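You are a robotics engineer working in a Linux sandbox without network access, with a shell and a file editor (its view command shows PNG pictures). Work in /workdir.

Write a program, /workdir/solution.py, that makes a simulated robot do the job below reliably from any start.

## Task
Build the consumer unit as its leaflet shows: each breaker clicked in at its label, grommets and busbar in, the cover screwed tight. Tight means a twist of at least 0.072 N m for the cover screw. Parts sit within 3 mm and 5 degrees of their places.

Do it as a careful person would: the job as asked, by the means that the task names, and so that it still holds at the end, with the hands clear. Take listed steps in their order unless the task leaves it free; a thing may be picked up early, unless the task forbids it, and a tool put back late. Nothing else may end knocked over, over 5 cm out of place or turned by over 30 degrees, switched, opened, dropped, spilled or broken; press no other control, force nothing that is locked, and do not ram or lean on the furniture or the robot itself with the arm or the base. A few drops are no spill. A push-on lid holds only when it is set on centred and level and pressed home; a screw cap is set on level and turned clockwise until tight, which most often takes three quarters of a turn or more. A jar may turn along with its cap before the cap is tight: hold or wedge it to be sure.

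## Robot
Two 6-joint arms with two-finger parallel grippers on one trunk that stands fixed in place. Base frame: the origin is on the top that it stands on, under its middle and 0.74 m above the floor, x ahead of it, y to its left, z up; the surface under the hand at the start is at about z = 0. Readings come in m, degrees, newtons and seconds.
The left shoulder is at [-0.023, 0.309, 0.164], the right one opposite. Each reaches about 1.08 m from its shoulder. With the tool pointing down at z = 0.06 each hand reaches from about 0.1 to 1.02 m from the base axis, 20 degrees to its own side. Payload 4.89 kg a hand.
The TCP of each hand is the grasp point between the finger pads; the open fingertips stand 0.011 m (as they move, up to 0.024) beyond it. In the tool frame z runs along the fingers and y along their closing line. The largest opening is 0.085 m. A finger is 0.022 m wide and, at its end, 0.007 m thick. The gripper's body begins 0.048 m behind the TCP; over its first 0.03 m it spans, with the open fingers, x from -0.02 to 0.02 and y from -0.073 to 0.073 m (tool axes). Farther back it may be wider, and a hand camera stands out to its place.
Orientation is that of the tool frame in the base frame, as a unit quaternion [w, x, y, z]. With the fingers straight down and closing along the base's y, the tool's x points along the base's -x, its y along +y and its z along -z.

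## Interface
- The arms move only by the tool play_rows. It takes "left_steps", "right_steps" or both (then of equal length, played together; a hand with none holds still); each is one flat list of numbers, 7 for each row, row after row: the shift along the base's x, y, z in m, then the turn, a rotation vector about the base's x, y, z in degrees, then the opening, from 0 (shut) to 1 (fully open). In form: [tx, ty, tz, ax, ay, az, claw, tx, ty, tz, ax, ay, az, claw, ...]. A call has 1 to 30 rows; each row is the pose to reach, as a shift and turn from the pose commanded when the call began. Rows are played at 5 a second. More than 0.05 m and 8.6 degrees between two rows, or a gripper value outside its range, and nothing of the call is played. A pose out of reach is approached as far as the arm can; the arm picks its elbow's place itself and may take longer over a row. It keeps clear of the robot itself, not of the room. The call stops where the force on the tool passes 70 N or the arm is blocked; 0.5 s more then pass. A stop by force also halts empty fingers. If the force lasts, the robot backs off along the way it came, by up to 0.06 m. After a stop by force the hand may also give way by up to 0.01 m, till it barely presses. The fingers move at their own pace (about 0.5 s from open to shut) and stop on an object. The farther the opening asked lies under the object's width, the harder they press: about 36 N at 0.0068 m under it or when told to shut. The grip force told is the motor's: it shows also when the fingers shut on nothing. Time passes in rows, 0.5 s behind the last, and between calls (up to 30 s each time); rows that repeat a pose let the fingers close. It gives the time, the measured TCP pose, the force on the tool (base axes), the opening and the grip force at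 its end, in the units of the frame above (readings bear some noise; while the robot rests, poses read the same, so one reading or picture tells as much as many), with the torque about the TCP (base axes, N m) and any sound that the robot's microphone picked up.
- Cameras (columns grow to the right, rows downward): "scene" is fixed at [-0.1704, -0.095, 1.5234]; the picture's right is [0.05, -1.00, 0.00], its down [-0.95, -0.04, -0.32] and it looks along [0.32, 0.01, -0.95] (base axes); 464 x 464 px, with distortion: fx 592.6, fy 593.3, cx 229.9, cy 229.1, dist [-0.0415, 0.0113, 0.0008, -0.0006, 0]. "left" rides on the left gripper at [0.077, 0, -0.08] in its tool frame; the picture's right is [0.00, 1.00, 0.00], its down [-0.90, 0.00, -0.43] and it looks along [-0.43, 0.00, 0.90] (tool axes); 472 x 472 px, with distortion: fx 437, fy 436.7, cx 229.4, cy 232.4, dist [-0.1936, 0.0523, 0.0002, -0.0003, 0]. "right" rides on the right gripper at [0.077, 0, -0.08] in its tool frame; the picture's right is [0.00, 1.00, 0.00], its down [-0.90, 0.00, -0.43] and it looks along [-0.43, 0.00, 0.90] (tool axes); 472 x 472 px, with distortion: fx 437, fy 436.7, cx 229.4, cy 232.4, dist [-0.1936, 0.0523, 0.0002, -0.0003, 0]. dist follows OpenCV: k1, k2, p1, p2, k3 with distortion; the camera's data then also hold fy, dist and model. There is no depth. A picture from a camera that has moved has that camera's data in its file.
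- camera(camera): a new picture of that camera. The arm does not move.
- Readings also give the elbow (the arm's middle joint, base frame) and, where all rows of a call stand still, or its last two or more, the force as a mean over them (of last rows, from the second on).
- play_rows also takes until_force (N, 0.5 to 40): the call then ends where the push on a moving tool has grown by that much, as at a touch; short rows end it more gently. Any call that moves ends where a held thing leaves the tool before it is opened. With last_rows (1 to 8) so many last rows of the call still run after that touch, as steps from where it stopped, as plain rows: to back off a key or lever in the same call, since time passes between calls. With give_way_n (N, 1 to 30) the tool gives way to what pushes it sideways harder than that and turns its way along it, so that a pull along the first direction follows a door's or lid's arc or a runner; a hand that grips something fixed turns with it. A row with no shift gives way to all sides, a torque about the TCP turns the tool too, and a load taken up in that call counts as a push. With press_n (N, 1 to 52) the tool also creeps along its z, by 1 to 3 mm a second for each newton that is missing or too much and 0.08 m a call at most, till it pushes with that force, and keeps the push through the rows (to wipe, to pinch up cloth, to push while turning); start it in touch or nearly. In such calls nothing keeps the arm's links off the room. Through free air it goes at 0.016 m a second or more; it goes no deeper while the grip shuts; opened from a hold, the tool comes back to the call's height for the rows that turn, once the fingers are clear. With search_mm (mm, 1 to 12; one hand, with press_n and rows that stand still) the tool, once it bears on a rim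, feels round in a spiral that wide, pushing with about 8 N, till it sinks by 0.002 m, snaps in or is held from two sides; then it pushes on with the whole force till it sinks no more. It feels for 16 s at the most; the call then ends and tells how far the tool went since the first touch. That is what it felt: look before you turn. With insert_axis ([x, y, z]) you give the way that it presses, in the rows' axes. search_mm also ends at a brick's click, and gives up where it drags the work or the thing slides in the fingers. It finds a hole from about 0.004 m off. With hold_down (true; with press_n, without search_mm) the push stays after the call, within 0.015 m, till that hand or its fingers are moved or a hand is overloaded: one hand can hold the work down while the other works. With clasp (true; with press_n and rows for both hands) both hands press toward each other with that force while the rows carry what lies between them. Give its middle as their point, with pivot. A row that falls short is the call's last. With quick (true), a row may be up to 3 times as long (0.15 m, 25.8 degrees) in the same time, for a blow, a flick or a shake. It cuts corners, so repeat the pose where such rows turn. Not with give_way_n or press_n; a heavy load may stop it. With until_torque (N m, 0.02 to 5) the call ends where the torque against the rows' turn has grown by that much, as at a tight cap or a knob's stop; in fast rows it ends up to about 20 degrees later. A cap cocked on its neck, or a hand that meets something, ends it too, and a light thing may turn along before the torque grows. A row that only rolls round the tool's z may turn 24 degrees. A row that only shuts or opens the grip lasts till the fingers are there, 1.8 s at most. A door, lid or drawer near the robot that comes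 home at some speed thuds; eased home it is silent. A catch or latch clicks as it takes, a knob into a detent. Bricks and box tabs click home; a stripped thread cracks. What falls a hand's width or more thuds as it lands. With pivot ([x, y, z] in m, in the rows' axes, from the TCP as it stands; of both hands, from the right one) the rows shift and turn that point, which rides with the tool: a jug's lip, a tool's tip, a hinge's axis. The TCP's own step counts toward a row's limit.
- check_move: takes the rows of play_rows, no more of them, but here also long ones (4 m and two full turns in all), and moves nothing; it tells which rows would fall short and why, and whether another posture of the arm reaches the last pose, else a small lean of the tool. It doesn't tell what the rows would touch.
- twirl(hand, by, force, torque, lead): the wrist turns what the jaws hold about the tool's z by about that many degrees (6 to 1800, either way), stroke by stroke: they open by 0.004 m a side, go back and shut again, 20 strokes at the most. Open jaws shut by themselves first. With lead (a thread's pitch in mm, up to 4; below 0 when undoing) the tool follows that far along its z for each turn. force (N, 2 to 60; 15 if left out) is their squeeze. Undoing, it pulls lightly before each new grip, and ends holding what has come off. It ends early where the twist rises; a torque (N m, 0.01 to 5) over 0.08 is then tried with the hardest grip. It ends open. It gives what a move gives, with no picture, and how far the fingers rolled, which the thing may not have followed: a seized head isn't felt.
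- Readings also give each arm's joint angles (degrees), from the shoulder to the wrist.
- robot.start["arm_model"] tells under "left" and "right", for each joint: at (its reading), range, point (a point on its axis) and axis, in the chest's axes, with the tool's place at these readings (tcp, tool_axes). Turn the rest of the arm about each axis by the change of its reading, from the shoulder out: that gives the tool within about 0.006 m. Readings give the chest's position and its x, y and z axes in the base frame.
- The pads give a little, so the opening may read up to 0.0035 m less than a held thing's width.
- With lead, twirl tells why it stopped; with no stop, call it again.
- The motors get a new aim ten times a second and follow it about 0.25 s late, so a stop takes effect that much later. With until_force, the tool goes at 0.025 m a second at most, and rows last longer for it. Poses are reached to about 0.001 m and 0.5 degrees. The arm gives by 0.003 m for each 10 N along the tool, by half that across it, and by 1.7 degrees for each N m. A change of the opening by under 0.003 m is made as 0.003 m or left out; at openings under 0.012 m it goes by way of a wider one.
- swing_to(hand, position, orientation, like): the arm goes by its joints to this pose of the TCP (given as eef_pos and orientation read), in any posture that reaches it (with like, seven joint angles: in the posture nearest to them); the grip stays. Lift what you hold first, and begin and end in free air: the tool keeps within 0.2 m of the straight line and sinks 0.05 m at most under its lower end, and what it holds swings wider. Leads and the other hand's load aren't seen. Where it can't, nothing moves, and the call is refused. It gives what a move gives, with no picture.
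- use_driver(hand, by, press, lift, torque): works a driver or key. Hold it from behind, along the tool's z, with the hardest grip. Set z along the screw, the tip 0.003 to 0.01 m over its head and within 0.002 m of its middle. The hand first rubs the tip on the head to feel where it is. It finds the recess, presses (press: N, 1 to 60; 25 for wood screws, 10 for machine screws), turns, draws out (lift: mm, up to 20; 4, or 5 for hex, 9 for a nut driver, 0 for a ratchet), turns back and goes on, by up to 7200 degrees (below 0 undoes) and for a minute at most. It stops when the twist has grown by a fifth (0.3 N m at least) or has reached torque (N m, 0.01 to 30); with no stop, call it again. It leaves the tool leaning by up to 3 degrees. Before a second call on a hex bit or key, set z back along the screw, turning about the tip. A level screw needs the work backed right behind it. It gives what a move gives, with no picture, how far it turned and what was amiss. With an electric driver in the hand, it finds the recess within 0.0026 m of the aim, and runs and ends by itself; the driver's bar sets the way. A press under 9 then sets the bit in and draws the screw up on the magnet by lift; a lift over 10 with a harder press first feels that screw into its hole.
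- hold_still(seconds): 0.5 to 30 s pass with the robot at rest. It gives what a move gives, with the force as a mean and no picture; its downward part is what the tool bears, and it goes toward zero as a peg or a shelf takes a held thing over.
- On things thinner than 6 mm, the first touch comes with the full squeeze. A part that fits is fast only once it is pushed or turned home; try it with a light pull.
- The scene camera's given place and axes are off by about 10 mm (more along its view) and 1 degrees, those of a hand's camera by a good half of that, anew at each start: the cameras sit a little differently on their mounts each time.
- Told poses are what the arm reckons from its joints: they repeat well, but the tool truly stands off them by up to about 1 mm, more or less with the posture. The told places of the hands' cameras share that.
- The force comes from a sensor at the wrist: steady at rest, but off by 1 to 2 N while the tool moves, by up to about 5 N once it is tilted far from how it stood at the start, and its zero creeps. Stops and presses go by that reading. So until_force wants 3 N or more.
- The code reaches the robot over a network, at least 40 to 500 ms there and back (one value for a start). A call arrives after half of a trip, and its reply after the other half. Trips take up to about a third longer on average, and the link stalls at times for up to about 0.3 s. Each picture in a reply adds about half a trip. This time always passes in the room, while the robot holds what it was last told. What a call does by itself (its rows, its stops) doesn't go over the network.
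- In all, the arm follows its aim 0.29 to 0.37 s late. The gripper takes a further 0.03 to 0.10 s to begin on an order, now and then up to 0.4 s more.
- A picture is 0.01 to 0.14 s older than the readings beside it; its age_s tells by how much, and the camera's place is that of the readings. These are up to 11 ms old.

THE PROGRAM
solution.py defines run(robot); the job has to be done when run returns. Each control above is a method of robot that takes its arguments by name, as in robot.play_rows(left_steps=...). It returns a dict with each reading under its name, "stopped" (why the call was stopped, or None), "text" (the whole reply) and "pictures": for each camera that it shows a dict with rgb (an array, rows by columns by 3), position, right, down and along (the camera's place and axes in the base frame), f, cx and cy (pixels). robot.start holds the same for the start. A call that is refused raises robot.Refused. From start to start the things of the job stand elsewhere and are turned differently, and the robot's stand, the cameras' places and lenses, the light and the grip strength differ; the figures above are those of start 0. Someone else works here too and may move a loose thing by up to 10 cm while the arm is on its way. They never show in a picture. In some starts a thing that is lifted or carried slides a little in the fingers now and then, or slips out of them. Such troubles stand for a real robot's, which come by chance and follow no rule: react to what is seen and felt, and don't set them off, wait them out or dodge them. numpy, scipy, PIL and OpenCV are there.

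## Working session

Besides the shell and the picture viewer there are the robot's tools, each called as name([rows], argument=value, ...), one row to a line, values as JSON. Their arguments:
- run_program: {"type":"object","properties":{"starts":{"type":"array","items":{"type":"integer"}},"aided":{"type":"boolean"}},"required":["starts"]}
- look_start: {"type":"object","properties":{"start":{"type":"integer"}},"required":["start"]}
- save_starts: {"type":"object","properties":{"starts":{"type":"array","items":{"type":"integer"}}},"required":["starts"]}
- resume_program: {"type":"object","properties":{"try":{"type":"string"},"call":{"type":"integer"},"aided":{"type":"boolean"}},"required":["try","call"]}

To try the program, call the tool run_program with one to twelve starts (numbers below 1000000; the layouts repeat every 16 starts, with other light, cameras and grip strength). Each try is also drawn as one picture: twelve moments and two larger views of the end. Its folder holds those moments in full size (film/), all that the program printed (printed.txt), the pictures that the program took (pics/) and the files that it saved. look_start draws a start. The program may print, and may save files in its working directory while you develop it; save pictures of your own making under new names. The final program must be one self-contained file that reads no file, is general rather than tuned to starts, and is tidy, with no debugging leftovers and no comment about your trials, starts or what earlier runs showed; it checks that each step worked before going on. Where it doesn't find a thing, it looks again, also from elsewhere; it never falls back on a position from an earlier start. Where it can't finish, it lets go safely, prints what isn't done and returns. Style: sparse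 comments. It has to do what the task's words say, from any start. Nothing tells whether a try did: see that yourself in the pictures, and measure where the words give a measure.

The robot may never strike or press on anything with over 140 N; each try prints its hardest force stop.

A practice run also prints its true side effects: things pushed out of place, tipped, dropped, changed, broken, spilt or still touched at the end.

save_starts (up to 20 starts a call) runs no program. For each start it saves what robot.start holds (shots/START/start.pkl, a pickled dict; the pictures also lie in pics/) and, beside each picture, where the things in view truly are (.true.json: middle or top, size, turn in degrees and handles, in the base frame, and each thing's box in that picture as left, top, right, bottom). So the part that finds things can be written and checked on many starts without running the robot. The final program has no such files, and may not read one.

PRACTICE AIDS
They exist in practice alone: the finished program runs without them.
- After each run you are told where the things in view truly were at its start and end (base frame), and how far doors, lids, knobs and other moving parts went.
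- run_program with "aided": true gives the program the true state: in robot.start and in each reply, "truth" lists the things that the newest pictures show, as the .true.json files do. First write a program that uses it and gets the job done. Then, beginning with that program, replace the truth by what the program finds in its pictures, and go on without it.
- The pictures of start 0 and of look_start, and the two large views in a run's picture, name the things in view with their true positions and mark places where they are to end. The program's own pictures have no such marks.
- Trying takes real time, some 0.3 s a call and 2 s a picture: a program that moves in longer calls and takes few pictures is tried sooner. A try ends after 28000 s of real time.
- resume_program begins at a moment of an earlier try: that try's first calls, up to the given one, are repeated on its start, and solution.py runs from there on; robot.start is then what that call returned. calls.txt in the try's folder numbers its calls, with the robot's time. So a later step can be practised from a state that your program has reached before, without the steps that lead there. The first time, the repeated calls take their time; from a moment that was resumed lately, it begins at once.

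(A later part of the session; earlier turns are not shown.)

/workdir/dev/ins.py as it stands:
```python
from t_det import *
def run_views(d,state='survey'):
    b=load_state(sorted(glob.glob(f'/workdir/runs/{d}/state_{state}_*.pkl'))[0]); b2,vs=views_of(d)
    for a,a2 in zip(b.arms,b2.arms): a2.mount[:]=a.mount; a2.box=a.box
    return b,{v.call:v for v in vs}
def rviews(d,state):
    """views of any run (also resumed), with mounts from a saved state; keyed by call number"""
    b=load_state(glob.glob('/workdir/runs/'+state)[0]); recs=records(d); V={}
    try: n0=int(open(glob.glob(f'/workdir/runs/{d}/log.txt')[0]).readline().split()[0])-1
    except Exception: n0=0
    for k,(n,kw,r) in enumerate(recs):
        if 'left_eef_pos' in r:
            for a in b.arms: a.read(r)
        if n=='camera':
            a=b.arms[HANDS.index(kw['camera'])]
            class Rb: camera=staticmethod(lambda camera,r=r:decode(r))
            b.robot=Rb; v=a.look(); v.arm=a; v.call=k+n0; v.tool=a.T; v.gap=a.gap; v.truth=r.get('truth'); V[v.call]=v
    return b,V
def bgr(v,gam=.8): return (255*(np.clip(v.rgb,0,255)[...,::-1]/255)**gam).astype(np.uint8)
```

```bash
cd /workdir; cat src/i_plan.py src/f_parts.py
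```

```text
# ---------------------------------------------------------------- choosing a hand and a grip

CARRY_Z = 0.112


def approach(tool):
    """The pose from which the hand comes in along its fingers."""
    return tool @ shift(z=-max(0.08, (0.13 - tool[2, 3]) / max(-tool[2, 2], 0.5)))


def hoist(shape, T, tool):
    """The tool pose that takes a part at T clear of all that stands on the table."""
    if shape is SCREW and T[2, 3] < 0.02:
        return approach(tool)
    return shift(z=max(0.025, CARRY_Z - carry(T, shape.corners)[:, 2].min())) @ tool


class Move:
    """Taking a part with this arm and grip to a target: a pose on the table, or at last one in the box's frame."""

    def __init__(self, cost, arm, grip, target, final):
        self.cost, self.arm, self.grip, self.target, self.final = cost, arm, grip, target, final


# Least clearances, to the room and to the robot. The hand's model has room to spare, so the last ones may still do.
ROOMY, SETTING, USUAL, TIGHT = (0.008, 0.008), (0.005, 0.004), (0.002, 0.001), (0.0005, 0.001)
SQUEEZE, BOLD = (0.0003, -0.003), (-0.006, -0.008)
STEEP, RUBBING = 0.45, 20


def is_at(T, goal):
    far, angle = apart(T, goal)
    return far < 0.0025 and angle < 3


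def downward(grip, T):
    return -(T @ grip.T)[2, 2]


class Planner:
    def __init__(self, bench, part, without=()):
        self.bench, self.part, self.without, self.spaces = bench, part, [part, *without], {}
        self.holds = list(itertools.product(bench.arms, part.kind.grips))

    def space(self, arm, gap):
        if (arm, gap) not in self.spaces:
            self.spaces[arm, gap] = arm.space(gap, without=self.without)
        return self.spaces[arm, gap]

    def cost(self, arm, grip, T, margins=USUAL):
        """How awkward it is to take or leave the part at T like this; infinite where it can't be done."""
        tool = T @ grip.T
        if tool[2, 2] > -0.05 or moved(tool, hand_balls(grip.width - 0.002))[:, 2].min() < 0.0003:
            return np.inf
        if self.space(arm, grip.opening).of_hand(tool) < margins[0]:
            return np.inf
        if self.space(arm, grip.opening).room.gaps(moved(tool, jaw_balls(grip.width, grip.opening))).min() < -0.0008:
            return np.inf
        top = hoist(self.part.shape, T, tool)
        way = [arm.chain.ik(P, margin=5) for P in (tool, blend(tool, top, 0.025 / apart(tool, top)[0]), top, approach(tool))]
        if any(q is None or q[2] < 18 or not 14 < q[4] < 166 for q in way) or np.ptp(way, axis=0).max() > 70:
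            return np.inf
        gaps = np.inf
        for q in way:
            gaps = np.minimum(gaps, self.space(arm, grip.opening).gaps(q))
            if (gaps < [*margins, 0]).any():
                return np.inf
        if min(self.space(arm, grip.opening).of_hand(P) for end in (top, approach(tool)) for P in line(tool, end, 0.015)) < margins[0]:
            return np.inf
        stretch = max(0, 40 - way[0][2]) / 40 + 0.3 * np.linalg.norm(tool[:3, 3] - arm.chain.base)
        rubs = self.space(arm, grip.width).of_hand(tool) < min(0.0003, margins[0])
        tightness = max(0, 1 - min(gaps[0], gaps[1] + 0.003) / 0.01) + np.maximum(-gaps[:2], 0) @ [500, 1000]
        return tightness + grip.cost + stretch + RUBBING * rubs

    def options(self, T, holds, margins):
        costs = [(self.cost(arm, grip, T, margins), arm, grip) for arm, grip in holds]
        return sorted((c for c in costs if c[0] < np.inf), key=lambda c: c[0])

    def endings(self, places, holds=None, margins=TIGHT):
        """The ways to put the part in one of these places."""
        holds = holds or [hold for hold in self.holds if hold[1].final]
        goals = [place @ turn(rz(360 * k / self.part.ways)) for place in places for k in range(self.part.ways)]
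        moves = [Move(cost, arm, grip, goal, True) for goal in goals
                 for cost, arm, grip in self.options(self.bench.box.T @ goal, holds, margins)]
        return [move for move in moves if move.cost < RUBBING] or moves

    def rests(self):
        """The part's ways to lie, beginning with the present one."""
        rests = self.part.kind.rests
        rests = rests + [rest @ HALF_TURN for rest in rests if abs(rest[2, 2]) < 0.1]
        present = max(rests, key=lambda rest: rest[2, :3] @ self.part.T[2, :3])
        return [present] + [rest for rest in rests if rest is not present]

    def spots(self, rest):
        """Free places on the table, the handiest first."""
        bench, shape = self.bench, self.part.shape
        (_, low), (_, high) = bench.area
        points = np.array(list(itertools.product(np.arange(0.12, 0.56, 0.02), np.arange(low + 0.12, high - 0.12, 0.02), [0.004])))
        specks = [Thing("speck", SCREW, pose(p)) for p in bench.specks + bench.shunned]
        solids = Solids([t for t in bench.obstacles() + bench.stands + specks if t is not self.part])
        free = solids.gaps(np.c_[points, np.zeros(len(points))])
        way = np.linalg.norm(points - self.part.middle, axis=1) + np.linalg.norm(points - bench.box.middle, axis=1)
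        rest, tried = pose(-carry(rest, shape.centre) * [1, 1, 0]) @ rest, []
        for k in np.argsort(0.15 * way - np.minimum(free, 0.09)):
            if free[k] > 0.02 and all(np.linalg.norm(points[k] - p) > 0.035 for p in tried):
                tried.append(points[k])
                places = [pose(points[k] * [1, 1, 0], rz(yaw)) @ rest for yaw in range(0, 360, 30)]
                yield [T for T in places if solids.gaps(moved(T, part_balls(shape))).min() > 0.012]

    def landings(self, rest, onward):
        """Spot by spot, the free places from which one of the onward holds, if any are given, can take the part again."""
        holds = [hold for hold in onward or () if downward(hold[1], rest) > STEEP]
        for places in itertools.islice(self.spots(rest), 30 if holds or onward is None else 0):
            yield [T for T in places if onward is None or any(self.cost(*hold, T, ROOMY) < np.inf for hold in holds)]

    def to_table(self, rest, starts, onward=None):
        """A move to the handiest landing with one of the starts, one of the best if it can be."""
        starts = [start for start in starts if downward(start[2], rest) > STEEP][:16]
        good = sum(start[0] < starts[0][0] + 2.5 for start in starts)
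        for some in filter(None, (starts[:good], starts[good:])):
            for places in self.landings(rest, onward):
                moves = [Move(first + cost - downward(grip, T), arm, grip, T, False) for T in places
                         for first, arm, grip in some for cost in [self.cost(arm, grip, T, SETTING)] if cost < np.inf]
                if moves:
                    return min(moves, key=lambda m: m.cost)
        return None

    def feeders(self, onward):
        """The holds that can lay the part down for one of the onward holds."""
        found = []
        for rest in self.rests():
            places = [T for spot in self.landings(rest, onward) for T in spot]
            found += [hold for hold in self.holds if hold not in found and downward(hold[1], rest) > STEEP
                      and any(self.cost(*hold, T, SETTING) < np.inf for T in places)]
        return found

    def starts(self, margins, failed=()):
        options = self.options(self.part.T, self.holds, margins)
        return [option for option in options if option[1:] not in failed] or [o for o in options if failed.count(o[1:]) < 3]

    def rescue(self, failed):
        """A move to the table by a makeshift grip; the part lands on one of its faces, topples onto one, or stays as it is."""
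        part, room = self.part, Solids([t for t in self.bench.obstacles() if t is not self.part])
        fitting = (grip for grip in makeshift_grips(part.shape, part.T)
                   if room.gaps(moved(part.T @ grip.T, hand_balls(grip.opening))).min() > SQUEEZE[0]
                   and not any((np.array(apart(grip.T, tried.T)) < [0.008, 14]).all() for _, tried in failed))
        starts = (start for grip in fitting for start in self.options(part.T, [(arm, grip) for arm in self.bench.arms], SQUEEZE))
        starts = sorted(itertools.islice(starts, 60), key=lambda start: start[0])
        rests = [rest for rest in self.rests() if any(downward(grip, rest) > STEEP for grip in part.kind.grips)]
        ups = [part.T[2, :3] + share * rest[2, :3] for share in (1.5, 0.7) for rest in rests]
        tipped = [resting(part.shape, aiming(up, X + 0.1 * Y).T) for up in ups if np.linalg.norm(up) > 1]
        aims = list(itertools.product(([hold for hold in self.holds if hold[1].final], self.holds), rests))
        aims += [(None, rest) for rest in rests + tipped + [resting(part.shape, part.T[:3, :3])]]
        self.bench.shunned.append(part.middle)
        return next(filter(None, (self.to_table(rest, starts, onward) for onward, rest in aims)), None)

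    def lay_down(self, margins):
        """A move that takes a screw that stands on its head and leaves it on its side."""
        holds, tipped = list(itertools.product(self.bench.arms, shank_grips())), pose(0.0055 * Z, ry(-80)) @ SCREW_ON_HEAD
        places = [self.part.T @ turn(rz(yaw)) for yaw in range(0, 360, 30)]
        self.part.T = min(places, key=lambda T: min(self.cost(*hold, T, margins) for hold in holds))
        return self.to_table(tipped, self.options(self.part.T, holds, margins))

    def next_move(self, places, margins, failed=()):
        """Straight to one of the places if one grip will do, else to the table, nearer to such a grip."""
        if self.part.shape is SCREW and self.part.T[2, 2] < -0.9:
            return self.lay_down(margins)
        starts, endings = self.starts(margins, failed), self.endings(places) or self.endings(places, margins=margins)
        endings = [end for end in endings if is_at(self.part.T, self.bench.box.T @ end.target)] or endings
        direct = [Move(cost + end.cost, arm, grip, end.target, True)
                  for cost, arm, grip in starts for end in endings if end.arm is arm and end.grip is grip]
        if direct or not starts or self.part.name == "driver":
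            return min(direct, key=lambda m: m.cost, default=None)
        onward = list(dict.fromkeys((end.arm, end.grip) for end in endings))
        for level in range(3):
            onward = self.feeders(onward) if level else onward
            for rest in self.rests():
                if move := self.to_table(rest, starts, onward):
                    return move
        return None


# ---------------------------------------------------------------- the parts and the ways to hold them

HALF_TURN = turn(rz(180))
RAIL_Z, SLOT_Y, SLOT_Z, NOTCH_Y, NOTCH_Z, RIM_Z, LID_Z = np.array([17.2, -35, 54.5, 73.45, 51.5, 82.7, 86.3]) * MM
NOTCHES, HOLES = np.array([-60, 0, 60]) * MM, np.array([-104, 104]) * MM
BREAKERS = {"red": ("main switch", 2), "black": ("earth leakage breaker", 2), "purple": ("oven breaker", 1),
            "yellow": ("hob breaker", 1), "blue": ("socket breaker", 1), "orange": ("fan breaker", 1),
            "green": ("lighting breaker", 1), "white": ("blanking piece", 1)}


def resting(shape, R):
    return pose((0, 0, -(shape.corners @ R[2]).min()), R)


class Grip:
    """The TCP's pose on a part, the width that it holds, and the opening that it comes and goes with."""

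    def __init__(self, T, width, opening, cost, final):
        self.T, self.width, self.opening, self.cost, self.final = T, width, opening, cost, final


def grips(across, width, spares, tips, cost=0.0, final=False, ahead=-Z):
    """tips holds (the middle of the fingertips in mm, the hand's lean from ahead about the closing line)."""
    found = []
    for (tip, lean), (k, spare), side in itertools.product(tips, enumerate(spares), (1, -1)):
        R = aiming(from_rotvec(math.radians(lean) * across) @ ahead, side * across)
        T = pose(np.array(tip) * MM - tip_reach(width * MM - 0.002) * R[:, 2], R)
        found.append(Grip(T, width * MM, (width + 2 * spare) * MM, cost + 0.3 * k + final * abs(lean) / 20, final))
    return found


def leaning(leans, low):
    """Fingertips that lean both ways, with their lower corner at this height."""
    return [((0, 0, low + 11 * math.sin(math.radians(a))), s * a) for a in leans for s in (-1, 1)]


def pinches(shape, R):
    """Where pads that close along R's y meet opposite faces, as (cost, width, the middle of the fingertips)."""
    spans = shape.corners @ R
    xs, zs = (np.arange(spans[:, k].min() - lead, spans[:, k].max() + 0.012, 0.002) for k, lead in ((0, 0.012), (2, 0.0275)))
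    plane = np.array([(x, 0, z) for x in xs for z in zs]) @ R.T
    low, high = (np.lib.stride_tricks.sliding_window_view(
        s * (50 - 50 * np.minimum(shape.cast(50 * s * R[:, 1], plane - 50 * s * R[:, 1])[0], 2)).reshape(len(xs), -1), (11, 16))
        for s in (-1, 1))
    for i, k in itertools.product(range(0, low.shape[0], 3), range(low.shape[1])):
        a, b = low[i, k].min(), high[i, k].max()
        area = 4 * ((low[i, k] < a + MM) & (high[i, k] > b - MM)).sum()
        if area >= 12 and 0.006 < b - a < 0.05 and (k < 5 or k % 3 == 0):
            tip = R @ [xs[i + 5], (a + b) / 2, zs[k + 15] + MM]
            yield 2 + 12 / math.sqrt(area) + np.linalg.norm(tip - shape.centre) / 0.04, round(b - a, 3), tip


def makeshift_grips(shape, T):
    """Many ways to pinch a part that lies awkwardly, the best first; it will turn to suit a hand that is askew."""
    twists = [(abs(a) / 20 + abs(b) / 8, turn(rz(a) @ rx(b))) for a in (0, -20, 20, -40, 40) for b in (0, -12, 12)]
    solids, found = Solids([Thing("part", shape, pose())]), []
    for across, angle in itertools.product((X, Y, Z), range(0, 360, 15)):
        R = aiming(from_rotvec(math.radians(angle) * across) @ np.roll(across, 1), across)
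        if T[2, :3] @ R[:, 2] < -0.45:
            found += [(cost + more, width, pose(tip, R) @ twist) for cost, width, tip in pinches(shape, R) for more, twist in twists]
    for cost, width, tip in sorted(found, key=lambda f: f[0]):
        for tool in (tip @ side @ shift(z=-tip_reach(width - 0.002)) for side in (pose(), HALF_TURN) if (T @ tip)[2, 3] > 0):
            for opening in width + np.array([0.007, 0.014, 0.022]):
                if solids.gaps(moved(tool, hand_balls(opening))).min() > 0.0025:
                    yield Grip(tool, width, opening, cost, False)
                    break


class Kind:
    """rests are the ways to lie on the table, the usual ones first; after the turn twin, a part looks much the same."""

    def __init__(self, plain, rests, holds=(), usual=1, twin=None):
        self.plain, self.rests, self.grips, self.usual, self.twin = plain, rests, holds, usual, twin


def breaker_kind(ways):
    plain = breaker_shape(ways, None)
    holds = grips(Y, 44.2, (9, 5), [((x, 0, 49), 0) for x in ((-4, 4) if ways == 1 else (0,))], final=True)
    holds += grips(Y, 44.2, (9, 5), leaning((25, 45, 60, 90), 48.5))
    holds += grips(X, 18 * ways - 0.5, (7,), [((0, 0, 44), 0)] + leaning((25, 50), 42), 0.5)
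    for s, end in itertools.product((-1, 1), repeat=2):
        holds += grips(Z, 45.5, (8,), [((0, 36 * end, 22.75), a) for a in (0, -30 * s * end)], 1.0, ahead=s * X)
    return Kind(plain, [resting(plain, R) for R in (rz(0), ry(90), rx(90))], holds, ways, HALF_TURN)


def grommet_kind():
    holds = grips(Y, 9, (8, 4), [((0, 0, 14), 0)], final=True)
    holds += grips(Y, 9, (8, 4), [((x, 0, 18), 0) for x in (-5, 0, 5)], 0.5, True)
    holds += grips(Y, 9, (8, 4), leaning((25, 45), 12) + leaning((25,), 17) + [((0, 0, 12), a) for a in (-135, 135)])
    holds += grips(X, 34, (7,), [((0, 0, 16), 0)] + [((0, s * y, z), -s * a) for s in (-1, 1)
                                                     for y, z, a in ((4.3, 12, 45), (-3.4, 15, 90))], 0.5)
    rests = [resting(GROMMET, R) for R in (rz(0), rx(90), ry(90), rx(180))]
    return Kind(GROMMET, rests, holds, twin=rests[3])


def busbar_kind():
    def tab(*tips):
        return [((0, s * y, z), -s * a) for y, z, a in tips for s in (-1, 1)]

    holds = grips(X, 21.4, (7,), tab((3, 16, 0), (3.5, 18, 20), (5.4, 15.6, 35)), final=True)
    holds += grips(X, 21.4, (7,), tab((-3.4, 26.5, 90), (1, 20, 65)))
    return Kind(BUSBAR, [resting(BUSBAR, rx(a)) for a in (0, 90, 180)], holds, 2)


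def screw_kind():
    """In a tight place the hand leans, with a corner of the fingertips at or beyond the screw, and may be turned askew."""
    def cornered(x, across, beyond):
        side = np.cross(Z, across)
        return [([x, 0, 0.5] + np.sign(a) * (11 * from_rotvec(math.radians(a) * across) @ side + beyond * side), a)
                for a in (0, -15, 15, -30, 30, -40, 40, -50, 50, -60, 60)]

    holds = [grip for grip in grips(Y, 8.9, (5,), [((8, 0, 0.5), 0)], final=True) if grip.T[0, 0] > 0]
    for askew in range(-75, 91, 15):
        across, cost = rz(askew) @ Y, 0.3 + min(abs(askew), 60) / 30
        if abs(askew) < 45:
            holds += grips(across, 8.9, (5, 3.5), cornered(1.6, across, 0), cost)
        else:
            holds += grips(across, 4.6, (11,), cornered(-4.5, across, 3), cost)
            holds += grips(across, 4.6, (11,), cornered(-4.5, across, 0), cost + 1.5)
    for grip in holds:
        grip.T = inv(SCREW_LYING) @ grip.T
    return Kind(SCREW, [SCREW_LYING], holds)


def shank_grips():
    """Ways to take a screw that stands on its head."""
    holds = grips(Y, 4.6, (6,), [((1.5, 0, 7.6), 40)])
    for grip in holds:
        grip.T = inv(SCREW_ON_HEAD) @ grip.T
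    return holds


KINDS = {
    1: breaker_kind(1), 2: breaker_kind(2), "grommet": grommet_kind(), "busbar": busbar_kind(), "screw": screw_kind(),
    "cover": Kind(COVER, [shift(z=0.006)], grips(Y, 11, (5,), [((0, 36.95, 7), 0)], final=True), twin=HALF_TURN),
    "driver": Kind(DRIVER, [shift(z=0.006)], grips(Y, 42, (12,), [((0, 0, 185), 0)], final=True), twin=HALF_TURN),
    "rack": Kind(RACK, [pose()]), "holder": Kind(HOLDER, [pose()]), "block": Kind(BLOCK, [pose()]),
    "leaflet": Kind(LEAFLET, [pose((0, 0, 0.005), rx(55))]),
}


class Part(Thing):
    """A thing of the job. In its place it may stand in so many ways, evenly turned about z."""

    def __init__(self, name, ways=1, kind=None, shape=None, paint=None):
        self.kind, self.ways, self.paint = KINDS[kind or name], ways, paint
        self.done = self.felt = False
        super().__init__(name, shape or self.kind.plain, None)

    def look_alikes(self, T):
        return [T] if self.kind.twin is None or self.paint == "white" or self.felt else [T, T @ self.kind.twin]


def inventory():
    parts = [Part(name, 1 + (paint == "white"), width, None if paint == "white" else breaker_shape(width, paint), paint)
             for paint, (name, width) in BREAKERS.items()]
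    parts += [Part(name, 2) for name in ("grommet", "grommet", "grommet", "busbar")]
    parts += [Part(name) for name in ("cover", "rack", "holder", "block")]
    return parts + [Part("leaflet", shape=LEAFLET_BULK), Part("driver", 12)]
```

```bash
cd /workdir; cat src/h_bench.py
```

```text
# ---------------------------------------------------------------- what is on the table

NEARBY, WIDE = spread((6, 6, 0.4), (0.4, 0.4, 5)), (14, 8, 4, 3, 2, 2)
LOOKS = ((0.3, 3, 0.16), (0.42, 6, 0.23), (0.3, 9, 0.23))


def block_out(x, y, height):
    return Thing("unseen", Shape([box("grey", x, y, (0, height))], 10000), pose())


def misfits(parts, T, views, others):
    """How unlike each of these parts of one kind the thing at T is; breakers differ by their levers."""
    if parts[0].paint is None:
        return [0] * len(parts)
    shape = breaker_shape(BREAKERS[parts[0].paint][1], "red")
    levers = [contrast(tones(shape, place, views, others), "red", "white") for place in (T, T @ HALF_TURN)]
    return [(max if part.paint == "white" else min)(unlikeness(lever, part.paint) for lever in levers) for part in parts]


def fit_part(part, T, views, others, loyalty=0.0, **options):
    """Like fit, but whichever way round the part shows best; the other way has to win by loyalty."""
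    fits = [fit(part.shape, place, views, others=others, **options) for place in part.look_alikes(T)]
    return max(fits, key=lambda f: (f[1] - 0.4) * f[2] + loyalty * (f is fits[0]))


class Bench:
    """The robot, and what it knows of the table."""

    def __init__(self, robot):
        self.robot = robot
        self.arms = [Arm(self, name) for name in HANDS]
        self.things, self.lost, self.specks, self.shunned, self.floor = [], inventory(), [], [], 0.27
        self.unseen = [block_out((710, 1500), 1500, 420)] + [Thing("foot", FLANGE, pose(a.chain.base)) for a in self.arms]
        self.stands = [MAST[0]] + [Thing("foot", FOOT, pose(arm.chain.base)) for arm in self.arms]

    def obstacles(self):
        return self.things + self.unseen

    def named(self, name):
        return [t for t in self.things if t.name == name]

    def besides(self, *things):
        return [t for t in self.things if t not in things]

    def find_box(self):
        for arm in self.arms:
            for x, y in itertools.product((0.35, 0.2, 0.5), (0, -0.22, 0.22, -0.44, 0.44)):
                view = arm.look_at((x, y, 0), 0.46, angles((10, 25)))
                if view is not None:
                    T, score, count = spot_box(view, np.array([x, y]), 0.1, pose(), 180)
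                    if score > 0.6 and count > 200:
                        return T
        raise Trouble("the box is nowhere to be seen")

    def calibrate(self, arm, T):
        views, side = [], np.sign(arm.chain.base[1])
        for sights in (((110, 25), (45, 45), (0, 5), (-45, 45), (-110, 25)), ((80, 15), (20, 30), (-20, 30), (-80, 15))):
            for yaw, lean in sights:
                views.append(arm.look_at(T[:3, 3] + 0.04 * Z, 0.36, angles((lean, 25), side * yaw + np.array([-20, 0, 20]))))
            views = [v for v in views if v]
            arm.box, score = calibrate(arm.mount, T, views)
            if score > 0.55:
                return views
        raise Trouble(f"the {arm.name} camera's pictures of the box don't agree")

    def sights(self, arm, shifted):
        """Points that this hand looks at to scan its side of the table."""
        points = [self.centre + [x, y, 0] for k, y in enumerate(np.linspace(-0.42, 0.42, 7))
                  for x in ((-0.22, 0.05), (0.05, -0.22))[k % 2]]
        own = points[6:] if arm.name == "left" else points[:6][::-1]
        return [p + shifted * np.array([0.05, 0.03, 0]) for p in own]

    def scan(self, arm, k=0):
        leans = ((0, 15, 30), (20, 30, 5), (30, 15, 0))[k]
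        return [v for v in (arm.look_at(p, 0.41, angles(leans)) for p in self.sights(arm, (0, 1, -1)[k])) if v]

    def survey(self):
        T, views = self.find_box(), []
        self.centre = T[:3, 3] * [1, 1, 0]
        self.area = np.array([(-0.06, self.centre[1] - 0.58), (0.67, self.centre[1] + 0.62)])
        for arm in self.arms:
            views += self.calibrate(arm, T) + self.scan(arm)
            T = arm.box
        self.box = Thing("box", BASE, blend(self.arms[0].box, self.arms[1].box, 0.5))
        self.things = [self.box]
        for k in range(3):
            views += [view for arm in self.arms[::-1] if k for view in self.scan(arm, k)]
            survey = Survey(views, *self.area)
            self.take_stock(survey, k)
            if not self.lost:
                break
        for part in [part for part in self.lost if part.kind.grips]:
            self.search(part)
        self.specks, self.labels = self.likely_screws(survey, 4), self.read_labels(views)
        self.fence()

    def fence(self):
        """From here on the hands may go low, except beyond what has been looked at."""
        for (_, y), s in zip(self.area, (-1, 1)):
            self.unseen += [block_out((160, 1500), (y / MM, s * 2000), 70),
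                            block_out((440, 1500), (y / MM - s * 40, s * 2000), 275),
                            block_out(1500, (s * max(abs(y) / MM + 150, 720), s * 2000), 200)]
        self.floor = 0.1

    def place(self, part, T):
        part.T, part.felt = T, False
        self.lost.remove(part)
        self.things.append(part)

    def take_stock(self, survey, depth, hints=()):
        """Places the lost things that the survey shows, the large ones first; the others get their likeliest poses.

        depth is 0 for the first survey; later ones allow for more."""
        def add(*names, least=0.55):
            lost = {KINDS[name]: [part for part in self.lost if part.kind is KINDS[name]] for name in names}
            wanted = [(kind, kind.plain, kind.rests[:None if depth else kind.usual], len(parts)) for kind, parts in lost.items() if parts]
            best = survey.pick_out(wanted, self.things + self.stands, depth > 0, self.slots() + list(hints))
            found = [thing for score, thing in best if score > least - 0.03 * depth]
            note("   best", *((names, round(s, 2), t.middle.round(3).tolist()) for s, t in best if depth))
            for kind, parts in lost.items():
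                seen = [t for t in found if t.name is kind]
                others = [self.things + [t for t in found if t is not thing] for thing in seen]
                costs = [misfits(parts, thing.T, survey.views, rest) for thing, rest in zip(seen, others)]
                for i, k in zip(*linear_sum_assignment(np.reshape(costs, (len(seen), len(parts))))):
                    T = seen[i].T
                    self.place(parts[k], T if kind.twin is None else fit_part(parts[k], T, survey.views, others[i], reaches=(3, 2))[0])
                for part, (_, thing) in zip((p for p in parts if p in self.lost), (f for f in best if f[1].name is kind and f[1] not in seen)):
                    part.T = thing.T

        survey.forget(self.things if depth else [])
        for name in ("cover", "rack", "holder"):
            add(name, least=0.65)
        survey.forget(self.things)
        add("leaflet")
        add("block")
        for block, driver in itertools.product(self.named("block"), [p for p in self.lost if p.name == "driver"]):
            T, score, _ = fit_part(driver, block.T @ driver.kind.rests[0], survey.views, self.things, reaches=(3, 2))
            note("driver", score)
            if score > 0.4:
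                self.place(driver, T)
        survey.forget(self.things if depth else self.named("leaflet") + self.named("driver"))
        add(1, 2, least=0.58)
        if not depth:
            self.things += survey.foreign(self.things + self.stands)
        survey.forget(self.things)
        add("grommet", "busbar", least=0.53)

    def slots(self):
        """Where grommets and busbar may stand in their rack."""
        places = [("grommet", shift(x, 0, 0.008)) for x in (-0.14, -0.08, -0.02)] + [("busbar", shift(0.1, 0, 0.0075))]
        return [(KINDS[name], T @ place) for rack in self.named("rack") for T in (rack.T, rack.T @ HALF_TURN) for name, place in places]

    def likely_screws(self, survey, most):
        survey.forget(self.things + self.stands)
        specks = [p for _, p in survey.specks(most + 8)]
        return [p for p in specks if ((p[:2] > self.area[0] + 0.005) & (p[:2] < self.area[1] - 0.02)).all()][:most]

    def on_cover(self):
        """Where a screw lies on the cover, if one does."""
        views = self.look_round(carry(self.box.T, LID_Z * Z), 0.28, 3)
        yield from glint_on_cover(self.box.T, views) if views else ()

    def look_round(self, point, distance, count, others=(), views=()):
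        """So many pictures of a point from different sides, beginning with the views at hand."""
        def fresh(yaw, lean, _):
            return all(unit(point - v.T[:3, 3]) @ rz(yaw) @ ry(-lean) @ -Z < 0.95 for v in views)

        views = list(views)
        arms = sorted(self.arms, key=lambda a: abs(np.linalg.norm(point - a.chain.base) - 0.45) + 0.15 * a.parked)
        for farther, arm in itertools.product((0, 0.1), arms):
            while len(views) < count and (
                    view := arm.look_at(point, distance + farther, [a for a in angles((20, 35, 5, 50)) if fresh(*a)], others)):
                views.append(view)
        return views

    def surveys_at(self, part, last, looks):
        """Looks around a pose of the part, as (distance, pictures in all, reach); with hints at how the lost parts may lie."""
        middle, views = carry(last, part.shape.centre) * [1, 1, 0] + 0.03 * Z, []
        for distance, count, reach in looks:
            views = self.look_round(middle, distance, count, views=views)
            hints = [(part.kind, blend(last, dropped(part.shape, last, self.things), t)) for t in np.linspace(0, 1, 6)]
            if len(views) > 4 and part.shape is not SCREW:
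                edges = loose_edges(views, middle, reach, self.things)
                hints += [(kind, T) for kind in {p.kind for p in self.lost} for T in fallen_poses(kind.plain, *edges, self.things, views)]
            yield Survey(views, middle[:2] - reach, middle[:2] + reach), hints

    def surveys(self, part, origin):
        """Ever wider looks at the table: where the part was last, on its way from origin, and all over."""
        last, views = part.T, []
        if last is not None:
            yield from self.surveys_at(part, last, LOOKS[:2 if part.shape is SCREW else 3])
        for k in (1, 2):
            views += [view for arm in sorted(self.arms, key=lambda a: a.parked) for view in self.scan(arm, k)]
            yield Survey(views, *self.area), []
            if origin is not None and apart(last, origin)[0] > 0.1:
                yield from self.surveys_at(part, blend(last, origin, 0.45 * k), LOOKS[1:])

    def has_left(self, thing, views):
        """Whether the pictures that show its place all fail to show the thing."""
        scores = []
        for view in views:
            _, score, count = fit(thing.shape, thing.T, [view], NEARBY, reaches=WIDE[1:], others=self.besides(thing))
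            scores += [score] if count > 50 else []
            if max(scores, default=0) > 0.48:
                return False
        note("gone?", thing.name, np.array(scores + [0]))
        return len(scores) > 1

    def search(self, part, origin=None):
        """Finds a part that has gone astray, and any other that is seen to have moved."""
        self.things, self.lost = self.besides(part), [part]
        if part.shape is SCREW and self.find_screw(part, self.specks if part.T is None else [part.middle * [1, 1, 0]]):
            return
        for k, (survey, hints) in enumerate(self.surveys(part, origin)):
            for thing in [t for t in self.things if isinstance(t, Part) and not t.done and t.shape not in (SCREW, LEAFLET_BULK)]:
                if self.has_left(thing, survey.views):
                    self.things.remove(thing)
                    self.lost.append(thing)
            if any(thing.shape is not SCREW for thing in self.lost):
                self.take_stock(survey, min(max(1, k), 3), hints)
            if part.shape is SCREW and part in self.lost:
                self.find_screw(part, itertools.chain(self.likely_screws(survey, 3), self.on_cover() if k % 3 == 0 else ()))
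            note("search", len(survey.views), [t.name for t in self.lost], part.middle if part.T is not None else "", part.T[2, :3] if part.T is not None else "")
            if not any(thing.kind.grips for thing in self.lost):
                return
        raise Trouble("can't find the " + " and the ".join(thing.name for thing in self.lost))

    def find_screw(self, screw, specks):
        """Has a close look at one speck after the other."""
        for speck in specks:
            self.specks = [p for p in self.specks if np.linalg.norm(p - speck) > 0.008]
            views = self.look_round(speck, 0.22, 2, self.things)
            T, score = loose_screw(speck, views, self.things, 12) if views else (None, 0)
            note("speck", speck, score)
            if score > 0.66:
                self.place(screw, T)
                return True
        return False

    def read_labels(self, views):
        """The middle of each breaker's place along the rail, by the colours of the label strip."""
        paints, ways, costs = [p for p in BREAKERS for _ in range(BREAKERS[p][1])], np.arange(-81, 82, 18) * MM, []
        for x in ways:
            P = carry(self.box.T, [(x, 0.072, 0.044), (x, 0.072, 0.0505)])
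            facing = [v for v in views if unit(v.T[:3, 3] - P[0]) @ self.box.T[:3, 1] < -0.3 and v.sees(P, [self.box]).all()]
            if not facing:
                raise Trouble("the labels can't be read")
            ratio = np.median([np.log(np.divide(*(v.sample(v.project(P))[:, 0] + 1))) for v in facing], 0)
            costs.append([unlikeness(ratio, p) for p in paints])
        labels = np.array(paints)[linear_sum_assignment(costs)[1]]
        return {BREAKERS[p][0]: ways[labels == p].mean() for p in BREAKERS}
```

```bash
cd /workdir; cat dev/t_plan.py; cat dev/rec.py; cat dev/sum.sh; cat dev/t_why2.py | head -40
```

```text
from t_det import *
def fresh(s):
    return load_state(glob.glob(f'/workdir/dev/state_inv{s}_0.pkl')[0])
def lean(g):
    a=round(math.degrees(math.acos(np.clip(-g.T[2,2],-1,1)))); return 'xyz'[np.abs(g.T[:3,1]).argmax()].replace('y','')+str(a or '')
def todo(b):
    L=b.labels; out=[]
    for g,x in zip(b.named('grommet'),NOTCHES): out.append((g,[shift(x,NOTCH_Y,NOTCH_Z)]))
    for n,x in L.items(): out.append((b.named(n)[0],[shift(x,0,RAIL_Z)]))
    out.append((b.named('busbar')[0],[shift(.018,SLOT_Y,SLOT_Z)]))
    out.append((b.named('cover')[0],[shift(z=RIM_Z)]))
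    return out
if __name__=='__main__':
  for s in map(int,sys.argv[1:]):
    b=fresh(s); t=time.time(); o=[]; W=Work(b)
    for p,places in todo(b):
        w=p.name[:4]
        for k in range(5):
            try: th,m=W.plan(p,places,[])
            except Trouble: w+=':NONE'; break
            w+=':'+('' if th is p else '['+th.name[:4]+']')+f'{m.arm.name[0]}{lean(m.grip)}'+(f'({m.cost:.1f})' if m.final and m.cost>2.5 else '')
            if m.final: break
            th.T=m.target
        p.T=b.box.T@places[0]; p.done=True; o.append(w)
    d=b.named('driver')[0]; m=Planner(b,d).next_move([shift(z=LID_Z+.015)],USUAL)
    w='driver:'+(m.arm.name[0] if m else 'NONE')
    if m:
        for x in HOLES: w+=f' {len(Planner(b,d).endings([shift(x,0,LID_Z+.015)],[(m.arm,m.grip)]))}'
    print(s,' '.join(o),w,'%.0f s'%(time.time()-t),flush=True)


# ---- development only: recording
import pickle, time, sys, traceback, glob, os
class Rec:
    def __init__(s, robot, n=0):
        s.r, s.start, s.Refused, s.n = robot, robot.start, robot.Refused, n
        s.f = open('rec.pkl', 'ab'); s.put('start', {}, robot.start); s.log = open('log.txt', 'a'); s.clock = 0; s.truth = robot.start.get('truth')
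    def put(s, name, kw, reply):
        r = dict(reply)
        if r.get('pictures'): r['pictures'] = {k: dict(p, rgb=cv2.imencode('.png', np.asarray(p['rgb']))[1]) for k, p in r['pictures'].items()}
        pickle.dump((name, kw, r), s.f); s.f.flush()
    def __getattr__(s, name):
        if name.startswith('__'): raise AttributeError(name)
        def call(**kw):
            s.n += 1
            try: reply = getattr(s.r, name)(**kw)
            except s.Refused as e:
                s.put(name, kw, {'refused': str(e)}); print(s.n, name, 'REFUSED', e, file=s.log, flush=True); raise
            s.put(name, kw, reply); s.clock = reply.get('clock', s.clock); s.truth = reply.get('truth') or s.truth
            h = next((k[:-6] for k in kw if k.endswith('_steps')), kw.get('hand', kw.get('camera')))
            o = {k: v for k, v in kw.items() if not k.endswith('_steps')}
            t = reply['text']; t = t.split('chest axes')[-1].split('\n', 1)[1:] if 'chest axes' in t else [t]
            print(s.n, s.clock, name, h, len(kw.get(f'{h}_steps', [])) // 7, o, reply.get(f'{h}_eef_pos', ''), reply.get(f'{h}_ft_force', ''), reply.get(f'{h}_finger_gap', ''), ' | '.join(t).replace('\n', ' | ')[:600], file=s.log, flush=True)
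            return reply
        return call
def save_state(bench, name):
    r = bench.robot; bench.robot = None
    class P(pickle.Pickler):
        def persistent_id(s, o):
            if isinstance(o, type) and o.__name__ in globals() and globals()[o.__name__] is o: return ('g', o.__name__)
            if isinstance(o, Kind): return ('k', next(k for k, v in KINDS.items() if v is o))
            if isinstance(o, Shape):
                for k, v in globals().items():
                    if v is o: return ('g', k)
    with open('state_%s_%d.pkl' % (name, r.n), 'wb') as f: P(f).dump(bench)
    bench.robot = r
def load_state(path):
    class U(pickle.Unpickler):
        def persistent_load(s, p): return KINDS[p[1]] if p[0] == 'k' else globals()[p[1]]
    b = U(open(path, 'rb')).load()
    b.__dict__.setdefault('shunned', [])
    for t in b.things: t.__dict__.setdefault('felt', False)
    for a in b.arms: a.__dict__.setdefault('stalls', []); a.__dict__.setdefault('hold', 0.0)
    return b
REC = [None]
def note(*a):
    f = lambda x: np.round(x, 1 if np.abs(x).max() > 3 else 2).tolist() if isinstance(x, np.ndarray) else round(float(x), 4 if abs(x) < .1 else 2) if isinstance(x, (float, np.floating)) else str(x)[:90]
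    if REC[0] is not None:
        with open('notes.txt', 'a') as h: print(getattr(REC[0], 'n', ''), *map(f, a), file=h)
def resume(robot, path):
    """continue from a saved state"""
    path = glob.glob('/workdir/runs/' + path)[0]
    r = REC[0] = Rec(robot, int(path.split('_')[-1][:-4])); b = load_state(path); b.robot = r
    for a in b.arms: a.read(robot.start)
    return r, b
def true_of(r, name, p):
    return min((t for t in r.truth or [] if t['name'] == name), key=lambda t: np.linalg.norm(t['centre'] - p), default=None)
def devrun(robot, path=None, last=99):
    t = time.time()
    if path and ',' in path:
        def off(p):
            b = load_state(glob.glob('/workdir/runs/' + p)[0])
            return sum(np.linalg.norm(a.T[:3, 3] - robot.start[a.name + '_eef_pos']) for a in b.arms)
        path = min(path.split(','), key=off)
    if path: r, b = resume(robot, path); first = int(path.split('state_')[1][:2]) + 1
    else: r = REC[0] = Rec(robot); b = Bench(r); first = 0
    try:
        for k, (name, step) in list(enumerate(steps(b)))[first:last + 1]:
            note('==', k, name, round(r.clock), round(time.time() - t)); step(); save_state(b, '%02d' % k)
        note('== DONE', round(r.clock), round(time.time() - t), round(time.process_time()), __import__('resource').getrusage(0).ru_maxrss // 1000)
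    except (Trouble, robot.Refused) as e: note('== FAILED', name, e); print('FAILED', name, e)
    except Exception: note('== CRASH'); open('crash.txt', 'w').write(traceback.format_exc()); print(traceback.format_exc()[-200:]); return
    if last == 99: Work(b).clear_hands()
#!/bin/bash
# sum.sh NNN : troubles and ends of a batch
for d in /workdir/runs/$1_start*; do echo "--- ${d##*/}: $(tail -1 $d/notes.txt | cut -c1-120)"; grep -E "DROP|TROUBLE|again|search [0-9]|gone. .*,.*,|fast| on |CRASH|FAILED" $d/notes.txt | cut -c1-120 | head -${2:-14}; done
from ins import *
np.set_printoptions(suppress=True,precision=3,linewidth=170)
def why(b,part,arm,grip,T):
    tool=T@grip.T
    if tool[2,2]>-0.05: return 'up'
    sp=arm.space(grip.opening,without=[part])
    way=[arm.chain.ik(P,margin=5) for P in (tool,blend(tool,hoist(part.shape,T,tool),.025/apart(tool,hoist(part.shape,T,tool))[0]),hoist(part.shape,T,tool),approach(tool))]
    if any(q is None for q in way): return 'ik'+''.join('x' if q is None else '.' for q in way)
    if any(q[2]<18 or not 14<q[4]<166 for q in way): return 'sing'
    if np.ptp(way,axis=0).max()>70: return 'jump'
    g=np.array([sp.gaps(q) for q in way]).min(0)
    def dist(t):
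        return min(Solids([t]).gaps(np.r_[moved(arm.chain.fk(q),sp.hand),*arm_balls(arm.chain,q)[1:]]).min() for q in way)
    w=min([t for t in b.obstacles() if t is not part],key=dist)
    return f'{w.name[:5]}{g[0]*1000:.0f}(hand {sp.of_hand(tool)*1000:.1f} jaw {sp.room.gaps(moved(tool, jaw_balls(grip.width, grip.opening))).min()*1000:.1f})'+(f' rob{g[1]*1000:.0f}' if g[1]<.005 else '')+(f' fl{g[2]*1000:.0f}' if g[2]<0 else '')
if __name__=='__main__':
  b=load_state(glob.glob('/workdir/runs/040_start83/state_14*')[0])
  p=Part('screw',24); p.T=pickle.load(open('/tmp/T83.pkl','rb')); b.things.append(p)
  print([(t.name,t.middle.round(2).tolist()) for t in b.things if not getattr(t,'done',0)])
  g=[g for g in p.kind.grips if g.final][0]
  for a in b.arms:
    for k in range(24):
        T=b.box.T@shift(HOLES[1],0,LID_Z+STANDING)@turn(rz(15*k)); w=why(b,p,a,g,T)
        if not w.startswith('ik'): print(a.name,round(heading((T@g.T)[:3,2])),w)
```

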